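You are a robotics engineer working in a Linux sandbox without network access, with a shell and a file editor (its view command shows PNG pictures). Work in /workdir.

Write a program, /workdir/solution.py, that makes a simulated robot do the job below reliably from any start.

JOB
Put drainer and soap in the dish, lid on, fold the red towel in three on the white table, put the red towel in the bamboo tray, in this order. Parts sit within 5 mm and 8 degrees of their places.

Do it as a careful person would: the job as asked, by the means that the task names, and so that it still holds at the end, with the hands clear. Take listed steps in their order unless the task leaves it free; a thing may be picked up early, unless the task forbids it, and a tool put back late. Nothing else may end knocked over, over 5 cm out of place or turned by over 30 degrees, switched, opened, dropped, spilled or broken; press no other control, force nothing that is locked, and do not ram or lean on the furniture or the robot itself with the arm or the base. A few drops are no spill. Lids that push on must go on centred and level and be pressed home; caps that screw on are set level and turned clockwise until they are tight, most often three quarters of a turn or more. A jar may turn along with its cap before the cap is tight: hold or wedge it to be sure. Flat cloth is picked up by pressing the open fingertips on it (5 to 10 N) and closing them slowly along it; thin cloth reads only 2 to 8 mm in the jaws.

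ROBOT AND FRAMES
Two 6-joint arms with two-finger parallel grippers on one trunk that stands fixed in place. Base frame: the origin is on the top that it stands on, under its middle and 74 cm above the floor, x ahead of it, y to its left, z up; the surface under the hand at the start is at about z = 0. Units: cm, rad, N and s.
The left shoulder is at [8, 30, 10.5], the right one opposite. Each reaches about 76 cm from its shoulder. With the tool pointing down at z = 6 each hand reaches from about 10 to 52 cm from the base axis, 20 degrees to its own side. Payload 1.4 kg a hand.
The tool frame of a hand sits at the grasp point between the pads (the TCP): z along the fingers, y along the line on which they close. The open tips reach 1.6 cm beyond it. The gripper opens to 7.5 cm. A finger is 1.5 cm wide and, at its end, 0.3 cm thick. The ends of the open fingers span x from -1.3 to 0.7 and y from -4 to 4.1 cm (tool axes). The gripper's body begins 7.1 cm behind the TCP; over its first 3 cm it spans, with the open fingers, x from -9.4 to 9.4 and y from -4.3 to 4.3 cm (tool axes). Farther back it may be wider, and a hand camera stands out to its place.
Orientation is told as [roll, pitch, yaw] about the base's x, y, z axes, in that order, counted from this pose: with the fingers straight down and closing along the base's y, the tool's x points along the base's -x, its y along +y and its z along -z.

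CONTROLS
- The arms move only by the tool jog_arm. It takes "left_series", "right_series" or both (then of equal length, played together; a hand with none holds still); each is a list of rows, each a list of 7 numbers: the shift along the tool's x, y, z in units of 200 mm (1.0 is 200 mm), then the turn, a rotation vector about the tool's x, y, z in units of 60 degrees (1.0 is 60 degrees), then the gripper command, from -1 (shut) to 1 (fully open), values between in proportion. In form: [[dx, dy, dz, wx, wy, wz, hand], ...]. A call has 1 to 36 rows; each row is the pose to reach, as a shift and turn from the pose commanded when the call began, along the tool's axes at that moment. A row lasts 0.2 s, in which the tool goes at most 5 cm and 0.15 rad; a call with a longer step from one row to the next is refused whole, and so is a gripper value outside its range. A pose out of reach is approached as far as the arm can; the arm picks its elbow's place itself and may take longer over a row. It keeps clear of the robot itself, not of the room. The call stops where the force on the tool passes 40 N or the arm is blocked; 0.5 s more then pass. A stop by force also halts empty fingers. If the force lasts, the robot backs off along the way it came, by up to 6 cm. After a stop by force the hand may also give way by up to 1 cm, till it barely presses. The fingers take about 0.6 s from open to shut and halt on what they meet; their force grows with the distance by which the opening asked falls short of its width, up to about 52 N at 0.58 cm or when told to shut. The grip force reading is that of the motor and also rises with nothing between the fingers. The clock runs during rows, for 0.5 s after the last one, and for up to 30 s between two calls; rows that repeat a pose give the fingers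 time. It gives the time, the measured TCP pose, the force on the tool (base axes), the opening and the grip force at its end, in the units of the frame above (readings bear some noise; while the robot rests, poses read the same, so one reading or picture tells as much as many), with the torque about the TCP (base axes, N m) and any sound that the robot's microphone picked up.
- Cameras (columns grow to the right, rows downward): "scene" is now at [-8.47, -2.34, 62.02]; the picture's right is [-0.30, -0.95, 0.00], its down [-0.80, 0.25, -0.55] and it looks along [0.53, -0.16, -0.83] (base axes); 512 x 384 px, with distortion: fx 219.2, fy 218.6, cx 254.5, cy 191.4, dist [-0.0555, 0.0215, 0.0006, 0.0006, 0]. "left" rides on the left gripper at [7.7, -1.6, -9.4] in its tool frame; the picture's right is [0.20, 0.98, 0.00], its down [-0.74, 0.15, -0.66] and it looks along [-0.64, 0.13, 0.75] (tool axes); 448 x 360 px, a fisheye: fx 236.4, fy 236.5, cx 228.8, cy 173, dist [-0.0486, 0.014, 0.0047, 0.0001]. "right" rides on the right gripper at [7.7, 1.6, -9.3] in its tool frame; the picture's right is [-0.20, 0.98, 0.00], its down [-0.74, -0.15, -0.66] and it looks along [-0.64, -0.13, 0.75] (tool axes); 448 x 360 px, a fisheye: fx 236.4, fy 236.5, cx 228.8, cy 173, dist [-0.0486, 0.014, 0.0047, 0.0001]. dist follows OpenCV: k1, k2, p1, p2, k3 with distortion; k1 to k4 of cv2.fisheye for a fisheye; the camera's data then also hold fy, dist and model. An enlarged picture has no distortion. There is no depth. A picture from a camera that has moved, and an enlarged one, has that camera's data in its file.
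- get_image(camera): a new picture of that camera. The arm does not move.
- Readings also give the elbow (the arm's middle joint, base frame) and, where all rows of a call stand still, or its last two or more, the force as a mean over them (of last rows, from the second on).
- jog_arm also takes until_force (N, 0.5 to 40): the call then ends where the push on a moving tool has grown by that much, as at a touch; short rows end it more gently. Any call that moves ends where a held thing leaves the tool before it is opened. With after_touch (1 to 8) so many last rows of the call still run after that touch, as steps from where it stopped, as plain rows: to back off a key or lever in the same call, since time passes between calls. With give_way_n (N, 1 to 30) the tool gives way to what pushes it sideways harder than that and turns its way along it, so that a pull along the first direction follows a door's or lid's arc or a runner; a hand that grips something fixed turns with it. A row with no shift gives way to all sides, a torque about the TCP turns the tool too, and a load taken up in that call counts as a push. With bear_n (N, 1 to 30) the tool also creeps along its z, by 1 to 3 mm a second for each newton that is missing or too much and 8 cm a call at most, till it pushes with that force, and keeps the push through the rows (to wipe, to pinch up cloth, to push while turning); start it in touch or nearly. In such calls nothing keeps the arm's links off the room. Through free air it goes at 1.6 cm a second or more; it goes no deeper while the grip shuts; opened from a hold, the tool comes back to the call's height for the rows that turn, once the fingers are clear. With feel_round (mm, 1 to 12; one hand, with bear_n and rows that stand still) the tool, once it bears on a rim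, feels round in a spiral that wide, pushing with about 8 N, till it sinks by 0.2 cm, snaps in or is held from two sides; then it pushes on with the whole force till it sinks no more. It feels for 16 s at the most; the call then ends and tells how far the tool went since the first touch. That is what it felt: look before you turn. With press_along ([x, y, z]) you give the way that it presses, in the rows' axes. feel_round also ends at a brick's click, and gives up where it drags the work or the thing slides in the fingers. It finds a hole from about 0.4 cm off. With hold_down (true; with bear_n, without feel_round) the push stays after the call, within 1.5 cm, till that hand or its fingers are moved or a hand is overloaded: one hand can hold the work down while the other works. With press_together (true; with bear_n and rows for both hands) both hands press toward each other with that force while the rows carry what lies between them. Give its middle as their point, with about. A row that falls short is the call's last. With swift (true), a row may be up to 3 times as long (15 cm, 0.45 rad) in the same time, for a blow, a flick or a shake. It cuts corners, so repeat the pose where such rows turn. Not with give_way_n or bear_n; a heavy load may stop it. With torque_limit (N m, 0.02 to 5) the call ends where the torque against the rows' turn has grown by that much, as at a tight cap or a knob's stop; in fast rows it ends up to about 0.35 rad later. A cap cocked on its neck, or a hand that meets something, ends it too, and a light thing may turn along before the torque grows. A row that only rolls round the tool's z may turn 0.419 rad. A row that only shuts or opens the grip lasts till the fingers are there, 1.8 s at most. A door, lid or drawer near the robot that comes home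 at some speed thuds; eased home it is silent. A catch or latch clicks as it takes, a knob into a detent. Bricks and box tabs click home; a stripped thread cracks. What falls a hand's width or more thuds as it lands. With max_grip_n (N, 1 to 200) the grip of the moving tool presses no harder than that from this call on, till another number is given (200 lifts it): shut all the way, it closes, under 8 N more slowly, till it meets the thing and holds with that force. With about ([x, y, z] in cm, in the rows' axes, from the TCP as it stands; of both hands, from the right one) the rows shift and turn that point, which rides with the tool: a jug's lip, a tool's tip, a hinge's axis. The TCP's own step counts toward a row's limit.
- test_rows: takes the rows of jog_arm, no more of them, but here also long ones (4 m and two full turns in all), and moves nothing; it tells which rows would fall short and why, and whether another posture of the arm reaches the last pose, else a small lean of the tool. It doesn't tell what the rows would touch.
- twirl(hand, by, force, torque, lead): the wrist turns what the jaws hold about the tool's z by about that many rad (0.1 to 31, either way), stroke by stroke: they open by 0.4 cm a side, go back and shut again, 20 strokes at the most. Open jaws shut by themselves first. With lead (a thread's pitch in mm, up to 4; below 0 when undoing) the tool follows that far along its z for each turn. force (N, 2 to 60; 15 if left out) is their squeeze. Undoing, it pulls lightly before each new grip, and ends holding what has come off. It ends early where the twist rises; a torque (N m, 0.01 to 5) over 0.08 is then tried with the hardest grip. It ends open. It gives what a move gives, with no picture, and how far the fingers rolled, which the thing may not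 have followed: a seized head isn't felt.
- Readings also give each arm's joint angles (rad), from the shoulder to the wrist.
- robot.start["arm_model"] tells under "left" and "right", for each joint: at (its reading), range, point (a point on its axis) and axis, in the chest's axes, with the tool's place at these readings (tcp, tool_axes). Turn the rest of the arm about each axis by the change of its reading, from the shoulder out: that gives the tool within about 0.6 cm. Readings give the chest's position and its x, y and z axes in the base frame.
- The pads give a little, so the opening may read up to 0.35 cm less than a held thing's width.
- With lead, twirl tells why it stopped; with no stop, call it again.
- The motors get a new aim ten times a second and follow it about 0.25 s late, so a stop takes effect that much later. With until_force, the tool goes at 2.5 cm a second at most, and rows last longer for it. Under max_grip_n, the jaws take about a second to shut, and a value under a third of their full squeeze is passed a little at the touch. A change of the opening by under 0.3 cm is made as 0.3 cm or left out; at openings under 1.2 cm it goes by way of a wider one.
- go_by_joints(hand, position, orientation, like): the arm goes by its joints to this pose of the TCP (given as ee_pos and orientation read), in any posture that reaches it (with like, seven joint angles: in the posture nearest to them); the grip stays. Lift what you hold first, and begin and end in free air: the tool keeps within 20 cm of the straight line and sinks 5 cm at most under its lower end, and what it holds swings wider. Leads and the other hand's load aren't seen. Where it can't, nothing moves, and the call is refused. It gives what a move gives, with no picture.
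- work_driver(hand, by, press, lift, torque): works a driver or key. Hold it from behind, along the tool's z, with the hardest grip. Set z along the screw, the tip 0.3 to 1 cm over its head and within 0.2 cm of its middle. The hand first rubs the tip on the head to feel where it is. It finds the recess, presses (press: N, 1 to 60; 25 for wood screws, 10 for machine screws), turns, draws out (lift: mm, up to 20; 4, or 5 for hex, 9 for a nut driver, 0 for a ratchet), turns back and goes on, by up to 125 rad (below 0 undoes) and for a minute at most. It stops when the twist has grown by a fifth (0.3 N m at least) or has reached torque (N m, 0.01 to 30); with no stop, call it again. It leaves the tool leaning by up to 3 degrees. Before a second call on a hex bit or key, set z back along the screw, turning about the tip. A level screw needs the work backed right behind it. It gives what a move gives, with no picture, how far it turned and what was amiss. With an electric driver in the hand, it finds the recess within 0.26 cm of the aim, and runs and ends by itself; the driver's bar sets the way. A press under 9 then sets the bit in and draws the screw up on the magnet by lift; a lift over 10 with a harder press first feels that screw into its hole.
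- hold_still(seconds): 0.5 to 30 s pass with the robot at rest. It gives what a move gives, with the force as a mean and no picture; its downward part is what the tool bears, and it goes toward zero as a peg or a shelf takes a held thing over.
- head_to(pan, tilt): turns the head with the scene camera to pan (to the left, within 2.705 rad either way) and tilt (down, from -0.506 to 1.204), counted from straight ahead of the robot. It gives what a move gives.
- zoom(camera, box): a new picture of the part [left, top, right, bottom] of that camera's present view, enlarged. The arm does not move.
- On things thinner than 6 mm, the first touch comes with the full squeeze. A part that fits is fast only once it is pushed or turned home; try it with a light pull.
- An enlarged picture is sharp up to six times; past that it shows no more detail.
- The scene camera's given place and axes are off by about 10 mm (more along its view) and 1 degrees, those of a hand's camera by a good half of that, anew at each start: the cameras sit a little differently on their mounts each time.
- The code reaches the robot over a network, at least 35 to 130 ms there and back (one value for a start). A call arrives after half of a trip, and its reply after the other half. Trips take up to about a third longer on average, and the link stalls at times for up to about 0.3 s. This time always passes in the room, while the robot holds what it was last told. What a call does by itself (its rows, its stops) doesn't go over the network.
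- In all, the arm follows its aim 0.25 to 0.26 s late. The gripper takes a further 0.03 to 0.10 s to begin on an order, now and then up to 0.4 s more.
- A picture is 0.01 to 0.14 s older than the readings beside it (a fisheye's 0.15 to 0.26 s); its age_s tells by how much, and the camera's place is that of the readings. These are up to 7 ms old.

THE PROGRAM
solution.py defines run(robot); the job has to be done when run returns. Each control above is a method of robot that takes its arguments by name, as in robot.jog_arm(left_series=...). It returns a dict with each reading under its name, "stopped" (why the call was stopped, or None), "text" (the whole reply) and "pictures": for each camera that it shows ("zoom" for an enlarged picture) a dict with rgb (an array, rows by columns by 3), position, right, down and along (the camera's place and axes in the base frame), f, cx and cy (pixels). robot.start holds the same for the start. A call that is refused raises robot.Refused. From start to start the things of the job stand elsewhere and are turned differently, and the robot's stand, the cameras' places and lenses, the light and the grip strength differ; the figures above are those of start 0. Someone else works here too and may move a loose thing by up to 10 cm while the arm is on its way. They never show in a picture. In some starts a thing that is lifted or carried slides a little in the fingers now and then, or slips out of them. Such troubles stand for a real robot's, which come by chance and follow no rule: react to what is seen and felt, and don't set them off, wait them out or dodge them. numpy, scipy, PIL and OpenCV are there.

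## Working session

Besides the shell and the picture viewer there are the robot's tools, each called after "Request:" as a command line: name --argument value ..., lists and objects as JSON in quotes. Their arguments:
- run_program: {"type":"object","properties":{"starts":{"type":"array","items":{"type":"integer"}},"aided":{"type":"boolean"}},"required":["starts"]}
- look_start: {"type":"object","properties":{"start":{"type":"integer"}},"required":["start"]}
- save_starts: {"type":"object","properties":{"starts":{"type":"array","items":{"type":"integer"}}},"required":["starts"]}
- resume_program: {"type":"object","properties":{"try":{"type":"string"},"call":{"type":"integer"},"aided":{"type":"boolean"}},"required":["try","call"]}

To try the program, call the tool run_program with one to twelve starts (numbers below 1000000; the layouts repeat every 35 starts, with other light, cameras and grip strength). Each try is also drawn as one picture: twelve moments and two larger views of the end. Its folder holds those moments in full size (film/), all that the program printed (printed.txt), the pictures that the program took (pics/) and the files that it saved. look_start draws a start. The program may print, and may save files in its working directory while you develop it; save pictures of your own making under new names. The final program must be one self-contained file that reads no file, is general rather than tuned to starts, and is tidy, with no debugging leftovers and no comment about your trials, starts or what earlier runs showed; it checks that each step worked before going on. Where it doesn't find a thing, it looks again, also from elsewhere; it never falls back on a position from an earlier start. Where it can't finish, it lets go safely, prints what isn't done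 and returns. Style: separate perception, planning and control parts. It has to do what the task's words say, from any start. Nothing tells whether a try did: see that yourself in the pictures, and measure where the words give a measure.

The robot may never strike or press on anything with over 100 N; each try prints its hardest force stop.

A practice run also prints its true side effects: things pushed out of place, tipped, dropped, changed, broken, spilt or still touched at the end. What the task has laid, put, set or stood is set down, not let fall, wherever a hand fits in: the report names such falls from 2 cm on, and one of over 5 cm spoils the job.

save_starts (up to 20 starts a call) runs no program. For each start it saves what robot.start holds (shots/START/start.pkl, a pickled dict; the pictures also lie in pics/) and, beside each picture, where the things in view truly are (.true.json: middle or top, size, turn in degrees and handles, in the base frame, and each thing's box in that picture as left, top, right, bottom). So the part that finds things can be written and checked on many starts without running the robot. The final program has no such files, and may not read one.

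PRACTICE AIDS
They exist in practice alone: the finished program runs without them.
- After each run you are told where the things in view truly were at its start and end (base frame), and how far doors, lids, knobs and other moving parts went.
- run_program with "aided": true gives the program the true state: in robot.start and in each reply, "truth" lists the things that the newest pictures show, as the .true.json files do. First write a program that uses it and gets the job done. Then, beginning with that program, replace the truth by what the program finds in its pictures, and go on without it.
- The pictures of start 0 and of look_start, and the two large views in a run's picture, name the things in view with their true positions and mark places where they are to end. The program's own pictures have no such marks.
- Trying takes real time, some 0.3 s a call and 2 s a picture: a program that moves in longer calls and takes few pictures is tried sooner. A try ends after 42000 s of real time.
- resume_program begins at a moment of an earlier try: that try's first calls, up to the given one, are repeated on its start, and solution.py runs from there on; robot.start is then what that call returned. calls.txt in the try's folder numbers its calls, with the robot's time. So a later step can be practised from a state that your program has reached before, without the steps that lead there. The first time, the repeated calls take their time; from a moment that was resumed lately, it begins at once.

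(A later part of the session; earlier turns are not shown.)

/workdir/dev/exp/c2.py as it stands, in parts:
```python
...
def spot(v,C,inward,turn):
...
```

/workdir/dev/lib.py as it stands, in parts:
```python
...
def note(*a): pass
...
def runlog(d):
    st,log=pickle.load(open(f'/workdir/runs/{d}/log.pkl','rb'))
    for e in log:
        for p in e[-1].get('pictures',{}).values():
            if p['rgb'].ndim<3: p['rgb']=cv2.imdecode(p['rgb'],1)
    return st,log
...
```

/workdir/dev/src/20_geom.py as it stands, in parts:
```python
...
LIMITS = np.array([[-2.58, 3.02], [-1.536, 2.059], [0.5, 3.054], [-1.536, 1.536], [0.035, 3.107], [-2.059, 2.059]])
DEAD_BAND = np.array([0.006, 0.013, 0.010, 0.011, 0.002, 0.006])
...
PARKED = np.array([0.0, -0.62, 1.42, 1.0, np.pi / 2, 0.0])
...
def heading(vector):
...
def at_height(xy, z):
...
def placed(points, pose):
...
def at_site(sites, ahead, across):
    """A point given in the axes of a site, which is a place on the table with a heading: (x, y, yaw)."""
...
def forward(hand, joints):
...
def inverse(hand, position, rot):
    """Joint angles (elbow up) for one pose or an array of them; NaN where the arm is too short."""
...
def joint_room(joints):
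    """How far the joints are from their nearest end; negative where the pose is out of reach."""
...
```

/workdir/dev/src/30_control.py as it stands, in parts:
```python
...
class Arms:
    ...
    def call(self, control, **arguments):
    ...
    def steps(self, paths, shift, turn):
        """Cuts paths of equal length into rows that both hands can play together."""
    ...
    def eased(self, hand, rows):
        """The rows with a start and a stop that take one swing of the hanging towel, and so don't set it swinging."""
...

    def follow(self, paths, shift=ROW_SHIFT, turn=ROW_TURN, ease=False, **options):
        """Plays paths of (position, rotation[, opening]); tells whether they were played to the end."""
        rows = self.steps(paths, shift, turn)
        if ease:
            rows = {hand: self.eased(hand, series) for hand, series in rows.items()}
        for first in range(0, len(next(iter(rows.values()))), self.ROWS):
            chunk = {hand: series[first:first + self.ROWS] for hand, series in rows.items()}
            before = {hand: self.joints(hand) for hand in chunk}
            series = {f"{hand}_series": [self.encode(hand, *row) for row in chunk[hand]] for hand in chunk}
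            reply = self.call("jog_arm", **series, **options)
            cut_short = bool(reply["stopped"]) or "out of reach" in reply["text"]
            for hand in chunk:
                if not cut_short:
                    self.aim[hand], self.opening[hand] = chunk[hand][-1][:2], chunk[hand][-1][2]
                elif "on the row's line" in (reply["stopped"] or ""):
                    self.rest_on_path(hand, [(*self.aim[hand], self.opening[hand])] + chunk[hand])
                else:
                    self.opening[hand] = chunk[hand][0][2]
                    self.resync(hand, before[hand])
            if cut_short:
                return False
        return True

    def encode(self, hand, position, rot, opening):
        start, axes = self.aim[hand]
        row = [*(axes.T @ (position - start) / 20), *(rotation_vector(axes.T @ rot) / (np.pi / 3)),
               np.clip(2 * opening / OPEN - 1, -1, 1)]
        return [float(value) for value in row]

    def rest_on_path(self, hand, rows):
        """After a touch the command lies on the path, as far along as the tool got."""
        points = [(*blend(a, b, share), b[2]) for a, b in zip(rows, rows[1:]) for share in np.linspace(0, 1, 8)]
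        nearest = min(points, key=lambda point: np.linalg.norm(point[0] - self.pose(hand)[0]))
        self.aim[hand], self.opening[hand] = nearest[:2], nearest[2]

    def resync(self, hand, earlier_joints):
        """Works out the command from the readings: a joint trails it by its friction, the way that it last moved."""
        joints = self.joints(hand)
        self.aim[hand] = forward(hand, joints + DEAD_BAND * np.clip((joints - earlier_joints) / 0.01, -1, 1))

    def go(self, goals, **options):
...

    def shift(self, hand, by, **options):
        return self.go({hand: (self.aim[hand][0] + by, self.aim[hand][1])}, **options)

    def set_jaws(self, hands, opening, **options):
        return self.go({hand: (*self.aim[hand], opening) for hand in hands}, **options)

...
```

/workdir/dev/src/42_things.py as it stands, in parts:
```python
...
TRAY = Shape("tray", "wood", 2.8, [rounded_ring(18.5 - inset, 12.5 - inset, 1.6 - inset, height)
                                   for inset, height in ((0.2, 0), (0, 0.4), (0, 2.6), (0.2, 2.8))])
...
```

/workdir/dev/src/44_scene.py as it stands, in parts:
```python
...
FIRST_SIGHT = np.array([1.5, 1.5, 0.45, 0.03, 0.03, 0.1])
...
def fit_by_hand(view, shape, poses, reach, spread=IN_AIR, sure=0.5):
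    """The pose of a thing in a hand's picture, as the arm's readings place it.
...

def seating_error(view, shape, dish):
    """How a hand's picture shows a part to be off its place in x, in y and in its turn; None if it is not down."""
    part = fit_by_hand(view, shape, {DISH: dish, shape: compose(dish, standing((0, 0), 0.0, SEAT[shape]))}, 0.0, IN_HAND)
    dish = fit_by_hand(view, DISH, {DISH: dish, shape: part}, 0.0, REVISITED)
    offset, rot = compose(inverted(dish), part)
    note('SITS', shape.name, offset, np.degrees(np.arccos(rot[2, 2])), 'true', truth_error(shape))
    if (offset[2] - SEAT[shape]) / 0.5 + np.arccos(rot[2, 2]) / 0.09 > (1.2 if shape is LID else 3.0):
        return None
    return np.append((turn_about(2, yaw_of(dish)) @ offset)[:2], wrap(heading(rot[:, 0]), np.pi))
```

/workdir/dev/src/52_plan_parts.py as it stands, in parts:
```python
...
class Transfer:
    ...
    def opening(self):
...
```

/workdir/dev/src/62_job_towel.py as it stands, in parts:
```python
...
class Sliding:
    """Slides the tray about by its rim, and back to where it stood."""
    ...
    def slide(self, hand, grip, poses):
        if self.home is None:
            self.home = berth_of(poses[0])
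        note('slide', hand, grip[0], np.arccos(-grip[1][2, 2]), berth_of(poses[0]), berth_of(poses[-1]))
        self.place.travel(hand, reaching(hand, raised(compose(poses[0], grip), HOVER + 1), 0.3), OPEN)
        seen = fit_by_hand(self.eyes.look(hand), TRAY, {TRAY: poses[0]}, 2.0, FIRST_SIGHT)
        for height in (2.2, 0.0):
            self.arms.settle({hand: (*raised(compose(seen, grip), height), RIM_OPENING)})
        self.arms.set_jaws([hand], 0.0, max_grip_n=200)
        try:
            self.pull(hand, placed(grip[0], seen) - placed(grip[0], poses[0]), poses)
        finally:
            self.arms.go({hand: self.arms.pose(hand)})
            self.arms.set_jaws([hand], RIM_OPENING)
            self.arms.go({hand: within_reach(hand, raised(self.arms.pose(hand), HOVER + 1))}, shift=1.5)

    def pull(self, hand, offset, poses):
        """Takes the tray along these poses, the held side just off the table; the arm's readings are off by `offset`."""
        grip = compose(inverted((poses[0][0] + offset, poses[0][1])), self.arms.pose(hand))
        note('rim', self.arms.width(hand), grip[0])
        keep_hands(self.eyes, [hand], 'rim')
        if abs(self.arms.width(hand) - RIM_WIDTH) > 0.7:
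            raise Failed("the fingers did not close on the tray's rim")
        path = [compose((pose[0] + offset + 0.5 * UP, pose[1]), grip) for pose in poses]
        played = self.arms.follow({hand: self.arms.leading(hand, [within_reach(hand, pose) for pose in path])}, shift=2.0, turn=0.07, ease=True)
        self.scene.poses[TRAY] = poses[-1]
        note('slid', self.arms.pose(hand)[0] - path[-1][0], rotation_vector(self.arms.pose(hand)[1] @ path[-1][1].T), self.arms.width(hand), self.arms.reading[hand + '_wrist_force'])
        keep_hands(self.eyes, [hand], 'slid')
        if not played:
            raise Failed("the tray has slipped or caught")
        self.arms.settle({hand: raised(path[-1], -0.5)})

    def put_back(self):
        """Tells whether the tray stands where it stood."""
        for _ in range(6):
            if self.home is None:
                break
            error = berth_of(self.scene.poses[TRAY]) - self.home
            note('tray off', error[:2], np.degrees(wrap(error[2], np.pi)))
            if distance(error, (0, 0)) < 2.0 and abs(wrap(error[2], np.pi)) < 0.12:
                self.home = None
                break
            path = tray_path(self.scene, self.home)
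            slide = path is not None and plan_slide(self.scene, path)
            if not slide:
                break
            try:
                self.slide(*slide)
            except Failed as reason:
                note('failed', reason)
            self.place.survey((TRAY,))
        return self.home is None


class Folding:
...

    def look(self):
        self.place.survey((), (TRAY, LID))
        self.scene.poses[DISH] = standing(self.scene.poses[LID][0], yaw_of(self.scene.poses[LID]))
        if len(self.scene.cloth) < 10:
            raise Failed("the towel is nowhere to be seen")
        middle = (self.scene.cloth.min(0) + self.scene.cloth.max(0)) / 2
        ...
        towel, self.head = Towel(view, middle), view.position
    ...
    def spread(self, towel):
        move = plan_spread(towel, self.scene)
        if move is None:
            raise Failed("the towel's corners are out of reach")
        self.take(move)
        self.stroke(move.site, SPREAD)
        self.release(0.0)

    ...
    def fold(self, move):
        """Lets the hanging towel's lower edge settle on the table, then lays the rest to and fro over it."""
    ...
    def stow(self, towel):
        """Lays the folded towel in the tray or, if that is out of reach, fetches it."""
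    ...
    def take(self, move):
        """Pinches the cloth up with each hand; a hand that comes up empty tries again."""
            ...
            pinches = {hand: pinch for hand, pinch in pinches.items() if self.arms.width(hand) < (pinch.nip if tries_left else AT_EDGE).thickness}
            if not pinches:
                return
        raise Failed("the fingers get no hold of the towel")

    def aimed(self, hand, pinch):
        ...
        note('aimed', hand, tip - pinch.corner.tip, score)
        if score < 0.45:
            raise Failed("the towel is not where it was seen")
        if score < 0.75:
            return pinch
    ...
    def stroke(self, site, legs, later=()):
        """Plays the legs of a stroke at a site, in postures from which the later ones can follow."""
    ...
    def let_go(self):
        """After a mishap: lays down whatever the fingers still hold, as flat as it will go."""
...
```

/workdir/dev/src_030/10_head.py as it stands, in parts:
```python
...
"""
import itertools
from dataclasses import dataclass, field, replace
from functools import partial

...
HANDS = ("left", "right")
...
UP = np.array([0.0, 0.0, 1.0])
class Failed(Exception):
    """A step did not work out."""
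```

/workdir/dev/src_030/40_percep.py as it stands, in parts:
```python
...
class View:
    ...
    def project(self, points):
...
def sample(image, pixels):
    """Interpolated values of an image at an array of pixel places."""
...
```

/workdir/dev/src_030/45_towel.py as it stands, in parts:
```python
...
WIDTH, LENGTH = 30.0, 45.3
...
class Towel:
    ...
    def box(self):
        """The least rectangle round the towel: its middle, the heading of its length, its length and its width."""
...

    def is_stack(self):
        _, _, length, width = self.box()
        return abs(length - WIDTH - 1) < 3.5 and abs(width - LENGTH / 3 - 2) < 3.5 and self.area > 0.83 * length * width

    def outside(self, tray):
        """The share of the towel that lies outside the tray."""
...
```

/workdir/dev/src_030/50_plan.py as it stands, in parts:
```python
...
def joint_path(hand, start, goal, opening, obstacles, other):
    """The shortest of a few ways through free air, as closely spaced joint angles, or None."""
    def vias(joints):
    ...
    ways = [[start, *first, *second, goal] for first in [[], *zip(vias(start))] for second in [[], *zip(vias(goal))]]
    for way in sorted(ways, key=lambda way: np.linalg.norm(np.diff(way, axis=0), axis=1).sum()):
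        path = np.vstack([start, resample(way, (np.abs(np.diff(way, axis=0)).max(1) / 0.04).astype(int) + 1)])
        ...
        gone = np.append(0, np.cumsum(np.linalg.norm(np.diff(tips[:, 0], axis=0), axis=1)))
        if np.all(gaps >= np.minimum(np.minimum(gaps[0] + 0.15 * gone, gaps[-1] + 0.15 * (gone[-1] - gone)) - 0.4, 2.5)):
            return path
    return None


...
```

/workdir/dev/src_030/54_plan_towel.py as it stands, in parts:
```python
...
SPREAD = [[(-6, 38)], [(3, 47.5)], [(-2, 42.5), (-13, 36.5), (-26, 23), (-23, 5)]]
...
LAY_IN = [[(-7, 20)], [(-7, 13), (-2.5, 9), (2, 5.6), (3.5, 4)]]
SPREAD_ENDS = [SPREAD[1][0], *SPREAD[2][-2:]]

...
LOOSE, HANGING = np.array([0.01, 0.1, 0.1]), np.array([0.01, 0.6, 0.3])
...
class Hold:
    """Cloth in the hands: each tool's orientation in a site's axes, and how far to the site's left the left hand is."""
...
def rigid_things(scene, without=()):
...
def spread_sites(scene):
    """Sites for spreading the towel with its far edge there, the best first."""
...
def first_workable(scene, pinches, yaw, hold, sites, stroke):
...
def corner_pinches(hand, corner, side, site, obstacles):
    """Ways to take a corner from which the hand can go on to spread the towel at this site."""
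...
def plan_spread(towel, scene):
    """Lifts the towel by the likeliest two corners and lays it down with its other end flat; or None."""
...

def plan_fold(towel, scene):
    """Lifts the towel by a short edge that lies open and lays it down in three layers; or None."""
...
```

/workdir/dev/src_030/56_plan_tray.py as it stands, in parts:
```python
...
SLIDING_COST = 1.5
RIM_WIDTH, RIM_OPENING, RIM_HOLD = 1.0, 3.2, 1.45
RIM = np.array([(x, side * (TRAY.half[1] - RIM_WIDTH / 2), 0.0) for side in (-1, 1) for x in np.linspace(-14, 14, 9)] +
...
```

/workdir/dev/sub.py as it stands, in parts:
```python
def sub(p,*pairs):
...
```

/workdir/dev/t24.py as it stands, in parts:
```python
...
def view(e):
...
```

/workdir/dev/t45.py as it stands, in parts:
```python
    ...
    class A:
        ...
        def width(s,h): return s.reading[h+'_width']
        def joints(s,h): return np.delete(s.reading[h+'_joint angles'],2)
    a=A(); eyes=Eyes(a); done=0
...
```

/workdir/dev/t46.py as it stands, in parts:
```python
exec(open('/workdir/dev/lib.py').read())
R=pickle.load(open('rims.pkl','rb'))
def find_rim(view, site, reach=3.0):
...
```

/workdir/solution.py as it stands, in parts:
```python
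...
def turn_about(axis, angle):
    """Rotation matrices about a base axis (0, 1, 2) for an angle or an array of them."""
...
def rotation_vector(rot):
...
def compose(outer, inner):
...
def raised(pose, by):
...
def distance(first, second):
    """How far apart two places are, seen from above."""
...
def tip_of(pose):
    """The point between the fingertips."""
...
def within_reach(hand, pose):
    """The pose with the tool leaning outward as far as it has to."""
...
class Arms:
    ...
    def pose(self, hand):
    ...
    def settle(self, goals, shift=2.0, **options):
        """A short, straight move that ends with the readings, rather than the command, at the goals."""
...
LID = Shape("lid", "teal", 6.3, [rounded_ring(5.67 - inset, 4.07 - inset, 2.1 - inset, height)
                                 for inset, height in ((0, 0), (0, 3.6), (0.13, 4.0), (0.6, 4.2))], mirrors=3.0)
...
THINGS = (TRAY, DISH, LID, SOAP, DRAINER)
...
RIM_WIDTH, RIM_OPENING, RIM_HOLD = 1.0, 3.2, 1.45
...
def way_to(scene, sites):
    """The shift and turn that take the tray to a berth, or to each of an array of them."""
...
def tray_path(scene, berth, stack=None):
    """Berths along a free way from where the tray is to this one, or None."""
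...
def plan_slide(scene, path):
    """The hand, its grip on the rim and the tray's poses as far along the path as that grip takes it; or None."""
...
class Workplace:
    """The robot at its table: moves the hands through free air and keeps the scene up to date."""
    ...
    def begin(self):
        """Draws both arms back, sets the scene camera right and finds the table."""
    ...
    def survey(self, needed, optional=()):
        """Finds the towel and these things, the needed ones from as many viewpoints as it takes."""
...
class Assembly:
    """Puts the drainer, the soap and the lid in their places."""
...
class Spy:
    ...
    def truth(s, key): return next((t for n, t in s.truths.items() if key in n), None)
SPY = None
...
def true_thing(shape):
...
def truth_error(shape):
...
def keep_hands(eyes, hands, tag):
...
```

```bash
cd /workdir/dev; grep -h ' ! ' ../runs/030_*/out.txt ../runs/031_*/out.txt ../runs/029_*/out.txt | cut -c1-330; grep -h 'failed' ../runs/030_*/out.txt | cut -d' ' -f3- | sort | uniq -c; for s in 36 54 61; do grep -B3 -A3 'out of reach' ../runs/030_start$s/out.txt | cut -c1-150; done
```

```text
113 119s/326 ! jog_arm  [right hand out of reach, approached as far as the arm can: row 10 (row 10: joint 6 at its end (1 is at the shoulder); short by 0.8 cm and 0.052 rad)]
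123 117s/294 ! jog_arm  [right hand out of reach, approached as far as the arm can: row 1 (row 1: the arm can't take that pose from this posture; short by 0.0 cm and 0.052 rad)]
150 160s/412 ! jog_arm stopped in row 4 (right hand): the held thing left the tool; the commanded pose is now the measured one 
145 163s/450 ! jog_arm  [right hand out of reach, approached as far as the arm can: row 6 (row 6: joint 6 at its end (1 is at the shoulder); short by 0.5 cm and 0.052 rad)]
160 199s/564 ! jog_arm  [left hand out of reach, approached as far as the arm can: row 16 (row 16: joint 4 at its end (1 is at the shoulder); short by 0.8 cm and 0.035 rad)]
23 18s/44 ! jog_arm stopped in row 6 (right hand): the held thing left the tool; the commanded pose is now the measured one 
22 19s/37 ! jog_arm stopped in row 12 (right hand): the held thing left the tool; the commanded pose is now the measured one 
203 202s/336 ! jog_arm stopped in row 9 (right hand): the held thing left the tool; the commanded pose is now the measured one 
152 140s/294 ! jog_arm stopped in row 3 (right hand): the held thing left the tool; the commanded pose is now the measured one 
      1 failed an arm was stopped on its way
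      1 failed the drainer is not where it should be
      2 failed the fingers did not close on the tray's rim
      1 failed the towel has slipped or caught
     14 failed the tray is not where it should be
107 103s/261 T leg [[47.0,-9.4,0.3],[54.7,18.9,0.3],[43.6,21.9,37.1],[30.2,-3.8,36.8]] 0.36 38.40
109 106s/273 T leg [[41.1,-10.0,1.5],[50.5,17.1,1.4],[52.1,17.3,45.2],[38.3,-8.2,45.2]] 0.09 45.90
112 116s/315 T leg [[38.6,-8.9,0.3],[49.9,18.3,0.3],[29.9,29.6,5.2],[15.7,4.7,4.1]] 0.61 6.50
113 119s/326 ! jog_arm  [right hand out of reach, approached as far as the arm can: row 10 (row 10: joint 6 at its end (1 is at the shoulder); short b
119 127s/336 found tray 1.00 [78.38,42.11,-0.0]
120 127s/337 found lid 1.00 [29.84,-15.21,0.5]
122 127s/338 towel [[32.06,12.41],1.18,34.02,29.08] 837.25 1 False
118 106s/246 T leg [[48.5,1.3,0.3],[30.6,16.5,0.3],[40.3,13.7,39.6],[39.7,-14.6,36.4]] 0.15 40.10
120 109s/259 T leg [[52.1,-7.7,1.6],[45.3,20.0,7.1],[48.9,13.5,48.3],[49.3,-14.7,45.4]] 0.09 48.70
122 115s/287 T leg [[48.0,-8.1,0.3],[40.9,20.7,0.3],[24.2,13.3,7.0],[23.9,-15.4,4.6]] 0.63 7.40
123 117s/294 ! jog_arm  [right hand out of reach, approached as far as the arm can: row 1 (row 1: the arm can't take that pose from this posture; shor
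129 124s/307 found tray 1.00 [29.47,52.15,0.0]
130 124s/307 found lid 1.00 [51.42,-31.85,0.5]
132 124s/309 towel [[30.28,1.61],1.79,32.77,31.05] 872.91 2 False
136 148s/372 pressed {left:[[0.03,0.01,0.15],[1.90,-2.40,13.40]],right:[[0.07,-0.2,0.51],[-4.20,-1.30,11.50]]}
140 152s/394 lifted {left:0.38,right:0.35}
144 161s/441 T leg [[16.6,-13.4,44.9],[36.2,4.9,46.7],[31.6,9.4,5.0],[13.3,-12.0,2.4]] 0.10 48.40
145 163s/450 ! jog_arm  [right hand out of reach, approached as far as the arm can: row 6 (row 6: joint 6 at its end (1 is at the shoulder); short by 
146 163s/451 T leg [[19.6,-17.8,42.2],[39.2,1.3,42.0],[35.3,4.4,0.3],[12.4,-14.0,0.4]] 0.14 44.80
146 163s/451 failed the towel has slipped or caught
146 163s/452 spread site [48.0,2.0,0.0] 1.86
--
159 188s/541 T look [[27.6,-11.2,0.9],[27.3,15.7,3.6],[48.4,17.6,0.3],[49.0,-12.0,0.3]] 0.65 7.90
159 188s/547 fold site [34.0,0.0,-0.17] 5.25
159 188s/555 pinch left [48.99,15.9] 0.09 0.05
160 199s/564 ! jog_arm  [left hand out of reach, approached as far as the arm can: row 16 (row 16: joint 4 at its end (1 is at the shoulder); short by
160 199s/564 failed an arm was stopped on its way
163 203s/570 found tray 1.00 [70.66,52.12,0.0]
164 203s/571 found lid 0.50 None
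```

```bash
cd /workdir/dev; grep -l 'row 4 (right hand): the held' ../runs/030_*/out.txt; cat > t47.py <<'E'
exec(open('/workdir/dev/lib.py').read())
for d in sorted(glob.glob('/workdir/runs/%s_start*'%sys.argv[1])):
    st,log=pickle.load(open(d+'/log.pkl','rb')); out=[]
    for h in HANDS:
        last=np.zeros(6)
        for n,name,kw,r in log:
            if name=='jog_arm' and h+'_series' in kw:
                e=np.delete(r[h+'_joint angles'],2)-PARKED
                if np.abs(e).max()<0.2:
                    x=np.sign(e)*np.maximum(np.abs(e)-DEAD_BAND-0.004,0)
                    if np.abs(x-last).max()>0.008: out.append('%s%d:%s'%(h[0],n,str((x*1000).astype(int).tolist()).replace(' ',''))); last=x
    print(d.split('start')[-1],*out)
E
python3 t47.py 030; python3 t47.py 031
```

```text
../runs/030_start54/out.txt
103 r100:[11,0,-2,0,13,0] r118:[0,0,0,-1,0,0] r141:[9,0,0,0,4,0] r202:[0,0,0,0,-4,-2] r243:[9,0,0,-2,1,0] r273:[18,0,-4,0,13,0] r291:[9,0,0,0,15,0] r318:[9,0,0,0,3,0] r366:[0,0,2,-1,0,0]
36 l117:[-37,0,0,0,-44,0] l152:[-68,0,0,0,-73,-7] l171:[-107,0,4,0,-110,-14] l200:[-51,0,0,0,-47,0] l218:[-66,0,0,0,-67,0] l233:[-56,0,0,-4,-54,0] l248:[-72,0,1,-11,-72,0] l263:[-68,0,0,0,-68,0] l278:[-80,4,-22,0,-84,0] l293:[-53,0,0,-8,-54,0] r1:[7,0,-2,3,11,0] r31:[21,0,0,3,13,4] r56:[-14,0,0,0,-16,0] r84:[4,0,2,0,0,0]
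40 l116:[-7,0,0,0,-11,0] l152:[7,0,0,3,8,0] l170:[-13,0,9,0,-16,-2] l198:[-7,0,0,0,-11,-2] l216:[-4,0,2,0,-2,-2] r1:[0,0,0,0,-9,0] r30:[-13,0,0,0,-16,0] r53:[32,0,16,0,22,11] r83:[9,0,8,0,11,0] r115:[0,0,1,0,-4,0] r197:[40,0,-6,5,30,0]
44 l1:[14,0,0,0,23,0] l118:[0,0,9,0,-4,0] l153:[0,0,-4,3,0,0] l200:[-20,0,0,0,-11,0] l218:[0,0,0,0,8,0] r33:[15,0,0,0,29,4] r58:[-2,0,-4,0,-2,0] r154:[-14,0,0,0,-19,-2] r199:[2,0,0,-9,0,0]
47 l224:[-6,0,0,0,-9,0] l242:[0,0,0,1,0,0]
49 l164:[18,0,0,0,22,4] l182:[6,0,0,0,4,0] l190:[0,0,-10,7,0,0] l208:[0,0,0,0,-5,-2] l236:[2,0,0,0,11,0] l251:[0,0,0,0,0,0] l266:[9,0,0,0,13,0] l296:[0,0,0,0,0,0] l311:[-13,0,0,0,-19,0] l326:[0,0,-26,3,13,4] r1:[14,0,0,0,25,0] r31:[20,1,0,0,37,6] r54:[14,0,0,0,23,2] r82:[0,1,0,1,6,0] r113:[25,0,0,1,37,6] r155:[9,0,0,0,13,0] r235:[21,0,0,0,30,0]
52 l1:[15,0,0,0,15,0] l135:[0,0,8,0,0,0] l172:[0,0,0,0,0,0] r104:[7,0,0,1,15,0] r136:[0,0,0,0,1,2]
54 l1:[0,0,0,0,-11,0] l126:[55,0,0,0,67,-4] l185:[55,1,4,0,58,-2] l193:[41,3,0,0,41,-4] l201:[56,4,1,0,57,-6] l209:[32,0,8,0,32,-6] l217:[56,6,0,0,58,0] l235:[64,8,4,0,67,-2] l263:[53,0,2,0,55,-6] r1:[11,0,0,0,11,0] r36:[0,0,0,-1,0,0] r127:[-18,-19,58,-9,-11,-9] r177:[34,0,0,0,23,0] r262:[44,0,0,0,39,0]
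56 l121:[0,0,0,0,-11,0] l157:[6,0,0,0,8,0] l184:[0,0,0,0,0,2] r58:[23,0,0,5,20,0] r90:[-34,0,8,0,-28,-2] r122:[0,0,0,0,4,0]
59 l121:[9,0,0,-1,1,0] l157:[13,0,0,0,15,0] l186:[13,0,9,0,27,0] r33:[2,0,0,1,16,0] r62:[-11,0,-10,11,0,0] r90:[0,0,0,3,6,0] r185:[-4,0,0,0,-9,0]
61 l63:[2,0,1,0,15,0] l125:[0,0,0,0,1,0] l154:[35,0,16,-22,48,0] l161:[35,0,9,0,43,7] l215:[0,0,4,0,1,0] l243:[51,0,22,0,55,13] l261:[11,0,0,-6,25,0] l276:[25,-7,29,-23,39,0] l291:[82,0,1,-6,90,4] r1:[21,0,-2,1,27,0] r36:[0,0,0,0,6,0] r93:[18,0,0,0,20,0] r124:[0,0,2,0,0,0] r153:[21,0,6,0,18,0] r197:[37,0,0,0,34,0] r242:[80,0,0,-1,79,0]
66 l54:[0,0,0,0,11,0] l118:[0,0,0,0,0,0] r1:[6,0,0,0,18,0] r29:[0,0,2,0,8,0] r86:[-11,0,0,0,-9,0] r117:[0,0,4,0,0,0]
103 r37:[14,0,0,-4,15,0] r67:[0,0,0,-2,0,0] r103:[11,0,0,-1,13,0] r119:[0,0,0,0,0,0]
140 l1:[21,0,0,0,22,0] l299:[0,0,0,3,0,0] r1:[0,0,0,0,10,0] r28:[34,0,-10,15,32,0] r70:[55,4,0,3,55,0] r104:[0,1,0,0,1,0] r128:[25,8,-8,5,30,0] r175:[39,11,-2,5,39,11] r214:[6,4,0,1,11,0] r252:[14,4,0,3,23,0] r275:[14,0,0,15,22,0] r298:[44,0,11,0,44,11] r316:[34,11,0,0,41,0] r327:[34,0,0,9,34,11] r338:[34,1,0,1,32,9] r355:[39,20,-14,11,46,6] r366:[41,0,8,0,44,0] r377:[0,24,-10,13,11,0] r388:[4,10,0,0,11,0] r399:[0,0,0,0,13,0] r412:[6,3,0,1,25,0] r423:[13,18,-18,13,18,2] r434:[78,1,0,5,78,2] r445:[0,8,-6,9,1,0] r456:[0,0,0,0,11,0] r474:[34,6,0,0,39,0] r485:[4,6,-8,15,6,0]
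141 l1:[25,0,-18,21,32,0] r26:[0,0,9,0,1,0] r47:[-23,0,0,0,-30,0] r76:[0,0,0,9,0,0] r131:[-13,0,4,0,-16,0] r163:[14,0,0,0,13,0]
142 l1:[-15,0,0,0,-12,0] r57:[9,0,0,0,15,0] r89:[2,0,2,0,3,0] r130:[13,0,0,0,22,2]
143 l1:[-4,0,0,3,-9,0] r1:[-13,0,0,3,-18,0] r38:[0,0,0,0,0,0] r62:[25,0,0,0,23,6] r91:[-7,0,0,0,-25,-2] r135:[-18,1,0,0,-30,-2] r156:[0,0,0,0,-14,0] r177:[-15,0,0,0,-25,0] r218:[0,0,0,0,0,0] r239:[-14,0,-4,3,-21,0] r260:[0,0,0,1,-2,0] r320:[-18,0,0,7,-23,-2] r340:[-4,4,-6,3,-12,0] r380:[-28,0,0,13,-35,-6] r400:[6,0,0,0,1,0] r420:[-21,0,0,0,-32,-4] r440:[0,0,0,3,0,0] r460:[0,0,0,0,-16,0] r480:[18,0,0,0,15,0] r500:[-7,0,0,0,-11,0] r520:[-41,0,0,0,-47,-11]
144 l1:[18,0,0,0,15,0] l63:[-11,0,0,0,-9,0] r68:[-9,0,0,0,-9,0] r79:[2,0,0,0,6,0] r137:[-4,0,11,0,-18,0] r294:[-4,0,0,1,-5,-4]
145 l74:[0,0,0,0,8,2] l89:[20,0,0,0,20,0] l136:[-14,0,0,0,-9,0] l151:[-2,0,0,0,-7,-2] l214:[-9,0,-12,7,-16,-2] l261:[0,0,0,0,0,0] l275:[4,0,0,0,10,0] l322:[0,0,0,0,0,0] l398:[-9,0,-2,1,-14,-4] l499:[2,0,0,0,10,0] l561:[0,0,0,0,0,0] l640:[-9,0,0,0,-16,0] l688:[0,0,0,0,4,0] l702:[-4,1,-6,3,-12,0] l750:[-13,0,0,0,0,0] l764:[0,0,0,0,0,0] l826:[-7,0,0,0,-18,0] l873:[-9,0,0,0,0,0] l888:[-21,3,0,0,-28,-2] l936:[0,0,0,0,0,0] l950:[-25,0,-2,1,-16,0] l999:[0,0,0,0,0,0] l1013:[-2,0,0,0,-9,0] l1061:[-4,0,0,0,0,0] l1075:[-13,0,0,0,-23,-4] l1122:[-15,0,0,0,-9,0] l1136:[-4,0,-4,0,-11,0] l1184:[0,0,0,0,0,0] l1198:[21,0,0,0,25,4] l1246:[-20,0,0,0,-12,0] l1311:[-11,0,0,0,-5,0] l1373:[0,0,0,0,0,0] l1387:[-21,0,0,0,-25,-7] l1436:[0,0,0,0,0,0] r73:[32,0,0,0,34,0] r78:[0,0,0,0,-2,0] r82:[20,0,0,0,16,0] r90:[7,0,0,0,8,0] r137:[0,0,0,0,0,0] r145:[-4,0,0,0,-9,0] r152:[0,0,0,0,0,0] r208:[-2,0,0,0,-9,0] r215:[0,0,0,0,0,0] r260:[-7,0,0,0,-14,0] r265:[0,0,0,0,0,0] r321:[-15,0,0,0,-19,0] r330:[-4,0,0,0,-9,0] r337:[0,0,2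,0,0,0] r383:[21,0,0,0,23,0] r388:[-14,0,0,0,-18,0] r392:[0,0,0,0,0,0] r450:[-11,0,0,0,-12,0] r498:[-4,0,9,0,-7,-2] r562:[-9,0,0,0,-14,0] r566:[-23,0,0,0,-28,0] r570:[-9,0,0,0,-9,0] r578:[0,0,0,0,0,0] r641:[34,0,0,0,27,0] r687:[0,0,0,0,-5,0] r696:[-11,0,0,0,-14,0] r703:[0,0,0,0,0,0] r749:[-6,0,0,0,-9,0] r765:[0,0,0,0,0,0] r874:[-28,0,0,0,-32,0] r878:[-9,0,0,0,-9,0] r882:[-13,0,0,0,-18,0] r889:[0,0,1,0,0,0] r998:[-11,0,0,0,-12,0] r1003:[-25,0,0,0,-21,0] r1007:[-4,0,0,0,-7,0] r1014:[9,0,0,0,8,0] r1060:[0,0,0,0,0,0] r1065:[-15,0,0,0,-14,0] r1069:[0,0,0,0,0,0] r1137:[-25,1,0,0,-25,0] r1183:[0,0,0,0,-5,0] r1192:[-13,0,0,0,-14,0] r1199:[0,0,0,0,0,0] r1255:[4,0,0,0,8,0] r1262:[-14,0,0,0,-16,0] r1310:[-4,0,1,0,-11,0] r1372:[0,0,0,-1,0,0] r1440:[-23,0,0,0,-21,0] r1444:[0,0,2,0,1,0]
146 l75:[-14,0,0,3,-25,-2] l92:[-44,0,0,1,-44,-4] l112:[23,0,0,5,16,0] r1:[18,0,0,0,25,0] r27:[78,10,0,0,71,11] r56:[27,4,0,0,25,0] r136:[7,4,0,0,1,0] r151:[28,10,0,11,27,2] r184:[28,13,-10,15,27,0] r206:[30,0,29,0,34,6] r248:[7,0,22,0,13,0] r287:[23,0,15,0,20,0]
147 r44:[27,0,0,0,29,0] r74:[7,0,0,0,8,0] r130:[14,0,0,0,16,0] r195:[0,1,-4,1,0,-2]
39 l1:[-2,0,0,0,-12,0] r1:[4,0,-14,9,8,0] r33:[-14,1,0,0,-11,-4] r61:[-15,0,2,0,-28,-6] r93:[0,0,0,5,0,0]
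45 l1:[6,0,-10,9,6,0] l72:[7,0,-4,0,6,0] r1:[-27,0,0,0,-28,0] r49:[0,0,0,-11,0,0] r98:[-9,0,0,0,-7,0] r136:[0,0,0,0,-5,0]
68 l196:[0,0,-4,0,-9,0] l214:[0,0,0,0,0,0] l295:[0,0,-8,7,-2,0] l446:[0,0,0,0,-2,0] r31:[21,0,0,-1,16,0] r59:[11,0,0,0,8,0] r99:[0,0,0,-4,0,0] r140:[23,0,0,-2,22,7] r156:[0,0,0,-6,0,0] r176:[0,0,22,-15,0,0] r273:[0,0,0,-11,0,0] r367:[0,0,0,0,-5,0] r405:[0,0,0,-9,0,0] r484:[13,0,4,-11,8,0] r514:[0,0,6,-15,0,0]
```

```bash
cd /workdir/dev; cp -r src src_031; python3 - <<'E'
from sub import sub
s=open('src/30_control.py').read()
a=s.index('    def follow(self'); b=s.index('    def encode(self')
s=s[:a]+'''    def follow(self, paths, shift=ROW_SHIFT, turn=ROW_TURN, ease=False, **options):
        """Plays paths of (position, rotation[, opening]); tells whether the hands got to their ends."""
        rows = self.steps(paths, shift, turn)
        if ease:
            rows = {hand: self.eased(hand, series) for hand, series in rows.items()}
        rest = {hand: series[self.ROWS:] for hand, series in rows.items() if len(series) > self.ROWS}
        played = self.jog({hand: series[:self.ROWS] for hand, series in rows.items()}, **options)
        return played and (not rest or self.follow(rest, **options))

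    def jog(self, rows, **options):
        """Plays the rows of one call; tells whether no hand was stopped or fell far short."""
        before = {hand: self.joints(hand) for hand in rows}
        series = {f"{hand}_series": [self.encode(hand, *row) for row in rows[hand]] for hand in rows}
        reply = self.call("jog_arm", **series, **options)
        for hand in rows:
            self.aim[hand], self.opening[hand] = rows[hand][-1][:2], rows[hand][0 if reply["stopped"] else -1][2]
            if reply["stopped"] or f"{hand} hand out of reach" in reply["text"]:
                self.resync(hand, before[hand])
        short = max(np.linalg.norm(self.aim[hand][0] - rows[hand][-1][0]) for hand in rows)
        return not reply["stopped"] and short < 2.0

'''+s[b:]
a=s.index('    def rest_on_path(self'); b=s.index('    def resync(self')
s=s[:a]+s[b:]
a=s.index('    def shift(self'); b=s.index('    def set_jaws(self')
s=s[:a]+s[b:]
s=s.rstrip('\n')+'''

    def insist(self, hand, goal):
        """Makes up for the joints' give under a steady load, by commanding them on by what they lag."""
        for _ in range(3):
            lag = np.clip(np.nan_to_num(inverse(hand, *goal) - self.joints(hand)), -0.09, 0.09)
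            joints = np.clip(inverse(hand, *self.aim[hand]) + lag, *(LIMITS.T + [[0.02], [-0.02]]))
            if np.all(np.abs(lag) < DEAD_BAND + 0.008) or joint_room(joints) < 0:
                return
            if not self.go({hand: forward(hand, joints)}, shift=1.0, turn=0.04):
                return

'''
open('src/30_control.py','w').write(s)

sub('src/44_scene.py',('''def seating_error(view''','''def find_rim(view, tray, spot, reach=3.0):
    """The shift across the tray's rim by which a hand's picture shows it off; `spot` is on it, in the tray's frame."""
    outward = np.sign(spot[:2]) * np.eye(2)[np.argmin(TRAY.half - np.abs(spot[:2]))]
    edge = placed(at_height(np.where(outward, outward * TRAY.half, spot[:2]), 0.0), tray)
    outward = tray[1] @ at_height(outward, 0.0)
    ahead, across = np.meshgrid(np.arange(-reach, reach, 0.1), np.arange(-3, 3.1, 0.25))
    points = at_height(at_site(np.append(edge[:2], heading(outward)), ahead, across), TRAY.height)
    red, _, blue = np.moveaxis(sample(view.rgb, view.project(points)), -1, 0)
    wood = ahead[0, (blue < 0.68 * red - 0.04).mean(0) > 0.5]
    note('rim at', len(wood) and wood[-1])
    if len(wood) < 5 or wood[-1] > reach - 0.5:
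        raise Failed("the tray is not where it should be")
    return wood[-1] * outward


def seating_error(view'''))

sub('src/50_plan.py',('''    """The shortest of a few ways through free air, as closely spaced joint angles, or None."""''',
'''    """The shortest roomy one of a few ways through free air, else the roomiest, as closely spaced joint angles; or None."""'''),
('''    for way in sorted(ways,''','''    best = (-2.0, None)
    for way in sorted(ways,'''),
('''        if np.all(gaps >= np.minimum(np.minimum(gaps[0] + 0.15 * gone, gaps[-1] + 0.15 * (gone[-1] - gone)) - 0.4, 2.5)):
            return path
    return None
''','''        wanted = np.minimum(np.minimum(gaps[0] + 0.15 * gone, gaps[-1] + 0.15 * (gone[-1] - gone)) - 0.4, 2.5)
        best = max(best, ((gaps - wanted).min(), path), key=lambda option: option[0])
        if best[0] >= 0:
            break
    return best[1]
'''))
sub('src/56_plan_tray.py',('RIM_WIDTH, RIM_OPENING, RIM_HOLD = 1.0, 3.2, 1.45','RIM_WIDTH, RIM_OPENING, RIM_HOLD = 0.9, 3.2, 1.35'))
E
grep -n 'until_force\|\.shift(' src/*.py; grep -h 'slide ' ../runs/030_*/out.txt | awk '{print $6}' | sort | uniq -c
```

```text
src/42_things.py:166:            score += ndimage.shift(rise, np.eye(2)[axis] * gap / 2, order=0)
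src/42_things.py:167:            score -= ndimage.shift(rise, -np.eye(2)[axis] * gap / 2, order=0)
     22 0.00
      6 0.10
      4 0.20
      1 0.30
      4 0.40
      5 0.50
      8 0.60
```

```bash
cd /workdir/dev; python3 - <<'E'
from sub import sub
sub('src/44_scene.py',('''    red, _, blue = np.moveaxis(sample(view.rgb, view.project(points)), -1, 0)
    wood = ahead[0, (blue < 0.68 * red - 0.04).mean(0) > 0.5]''','''    red, green, blue = np.moveaxis(sample(view.rgb, view.project(points)), -1, 0)
    wood = ahead[0, ((blue < 0.68 * red - 0.04) & (green > 0.25 * red + 0.75 * blue)).mean(0) > 0.5]'''))

sub('src/54_plan_towel.py',('''SPREAD_ENDS = ''','''TUG = [[(-8, 30)], [(0, 44)], [(-6, 37), (-18, 23), (-22, 5)]]
SPREAD_ENDS = '''),
('''def plan_fold(towel, scene):''','''def plan_tug(towel, scene):
    """Lifts the towel by one corner and draws it out in the open, where it will lie differently; or None."""
    sites, obstacles = spread_sites(scene)[[0, 10, 60]], rigid_things(scene)
    options = [(hand, pinch) for corner in towel.corners for hand in HANDS for side in (-1, 1)
               for pinch in corner_pinches(hand, corner, side, sites[0], obstacles)[:1]]
    for hand, pinch in sorted(options, key=lambda option: option[1].cost - 3 * option[1].corner.quality)[:4]:
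        move = first_workable(scene, {hand: pinch}, sites[0, 2], Hold({hand: pinch.grip}, 0.0, LOOSE, LOOSE), sites, TUG)
        if move:
            return move
    return None


def plan_fold(towel, scene):'''))

sub('src/62_job_towel.py',('''        seen = fit_by_hand(self.eyes.look(hand), TRAY, {TRAY: poses[0]}, 2.0, FIRST_SIGHT)
        for height in (2.2, 0.0):
            self.arms.settle({hand: (*raised(compose(seen, grip), height), RIM_OPENING)})
        self.arms.set_jaws([hand], 0.0, max_grip_n=200)
        try:
            self.pull(hand, placed(grip[0], seen) - placed(grip[0], poses[0]), poses)
''','''        offset = find_rim(self.eyes.look(hand), poses[0], tip_of(grip))
        position, rot = compose(poses[0], grip)
        for height in (2.2, 0.0):
            self.arms.settle({hand: (position + offset + height * UP, rot, RIM_OPENING)})
        self.arms.set_jaws([hand], 0.0, max_grip_n=200)
        try:
            self.pull(hand, offset, poses)
'''),
('''        note('slid', self.arms.pose(hand)[0] - path[-1][0], rotation_vector(self.arms.pose(hand)[1] @ path[-1][1].T), self.arms.width(hand), self.arms.reading[hand + '_wrist_force'])
        keep_hands(self.eyes, [hand], 'slid')
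        if not played:
            raise Failed("the tray has slipped or caught")
''','''        if not played:
            raise Failed("the tray has slipped or caught")
        self.arms.insist(hand, within_reach(hand, raised(path[-1], -0.3)))
        note('slid', self.arms.pose(hand)[0] - path[-1][0], rotation_vector(self.arms.pose(hand)[1] @ path[-1][1].T), self.arms.width(hand), self.arms.reading[hand + '_wrist_force'])
'''),
('''        keep_hands(self.eyes, [hand], 'rim')
''',''),
('''        if abs(self.arms.width(hand) - RIM_WIDTH) > 0.7:''','''        if abs(self.arms.width(hand) - RIM_WIDTH) > 0.5:'''))
s=open('src/62_job_towel.py').read()
a=s.index('    def put_back(self'); b=s.index('    def look(self)')
s=s[:a]+'''    def astray(self):
        """How far the tray is from where it stood; a turn counts as much as it shifts the tray's ends."""
        if self.home is None:
            return 0.0
        change = way_to(self.scene, self.home)
        note('tray off', change[:2], np.degrees(change[2]))
        return max(distance(change, (0, 0)), abs(change[2]) * TRAY.half[0])

    def put_back(self):
        for good_enough in (1.5, 2.0, 2.5, 3.0, 3.5, 3.5):
            if self.astray() < good_enough:
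                return
            path = tray_path(self.scene, self.home)
            slide = path is not None and plan_slide(self.scene, path)
            if not slide:
                break
            with suppress(Failed):
                self.slide(*slide)
            self.place.survey((TRAY,))
        if self.astray() > 4.0:
            raise Failed("the tray does not stand where it stood")


class Folding:
    """Spreads the towel, folds it in three and lays it in the tray."""

    def __init__(self, workplace, sliding):
        self.place, self.arms, self.eyes, self.scene = workplace, workplace.arms, workplace.eyes, workplace.scene
        self.sliding = sliding
        self.hold, self.yaw, self.head, self.folded, self.doubted = None, 0.0, None, None, False

    def run(self):
        """Looks at the towel and does whatever it needs next, until it lies folded in the tray."""
        for _ in range(18):
            try:
                towel = self.look()
                if self.stowed(towel):
                    return
                self.advance(towel)
            except Failed as reason:
                note('failed', reason)
                self.let_go()
        raise Failed("the towel does not lie folded in the tray")

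    def stowed(self, towel):
        return self.folded is not None and towel.outside(self.scene.poses[TRAY]) < 0.15 and towel.is_stack(leeway=1.5)

    def advance(self, towel):
        on_table = towel.outside(self.scene.poses[TRAY]) > 0.9
        if self.folded is not None and towel.is_stack() and on_table:
            return self.stow(towel)
        move, self.folded = plan_fold(towel, self.scene), None
        return self.fold(move) if move else self.spread(towel)

'''+s[b:]
open('src/62_job_towel.py','w').write(s)
sub('src/62_job_towel.py',('''        move = plan_spread(towel, self.scene)
        if move is None:
            raise Failed("the towel's corners are out of reach")
        self.take(move)
        self.stroke(move.site, SPREAD)
''','''        move = plan_spread(towel, self.scene) or plan_tug(towel, self.scene)
        if move is None:
            raise Failed("the towel's corners are out of reach")
        self.take(move)
        self.stroke(move.site, SPREAD if len(move.pinches) > 1 else TUG)
'''),
('''        if score < 0.45:
            raise Failed("the towel is not where it was seen")
''','''        if score < 0.45 and not self.doubted:
            self.doubted = True
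            raise Failed("the towel is not where it was seen")
'''),
('''            if not pinches:
                return
''','''            if not pinches:
                self.doubted = False
                return
'''))
sub('src/45_towel.py',('''    def is_stack(self):
        _, _, length, width = self.box()
        return abs(length - WIDTH - 1) < 3.5 and abs(width - LENGTH / 3 - 2) < 3.5 and self.area > 0.83 * length * width
''','''    def is_stack(self, leeway=1.0):
        _, _, length, width = self.box()
        flaws = (length - WIDTH - 1) / 3.5, (width - LENGTH / 3 - 2) / 3.5, (1 - self.area / (length * width)) / 0.17
        return np.abs(flaws).max() < leeway
'''))
sub('src/10_head.py',('import itertools\n','import itertools\nfrom contextlib import suppress\n'))
open('exp/p2.py','w').write('''class suppress:
    def __init__(s, k): s.k = k
    def __enter__(s): pass
    def __exit__(s, t, e, tb):
        if t and issubclass(t, s.k): note('failed', e); return True
def finish(place, F):
    try: F.run(); measure(F, 'laid')
    finally: F.sliding.put_back()
    note('STOWED', F.stowed(F.look())); measure(F, 'end')
    note('DONE')
def measure(F, tag):
    F.eyes.look('scene'); t = true_thing(TRAY); goal = np.array([*t['centre'][:2], np.radians(t['yaw'])])
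    C = np.array(SPY.truth('towel')['own_corners']); L = np.column_stack([(C[:, :2] - goal[:2]) @ turn_about(2, goal[2])[:2, :2], C[:, 2]])
    a, b = (e[np.argsort(e[:, 1])] for e in (L[:2], L[2:]))
    note('M', tag, np.round(a, 1), np.round(b, 1), 'len %.1f %.1f' % (distance(*a), distance(*b)), SPY.truth('towel')['lies_open'], SPY.truth('towel')['top_z'])
@guarded
def run(robot):
    place=Workplace(robot); place.begin()
    if robot.start['time'] > 1:
        place.survey((TRAY, LID)); F = Folding(place, Sliding(place))
        if F.look().is_stack(): F.folded = np.pi
        return finish(place, F)
    place.survey(THINGS); Assembly(place).run()
    note('PARTS', [truth_error(s) for s in Assembly.ORDER])
    finish(place, Folding(place, Sliding(place)))
''')
E
./mk.sh p2; python3 -m pyflakes ../solution.py 2>&1 | head
```

```text
python3.13: No module named pyflakes
```

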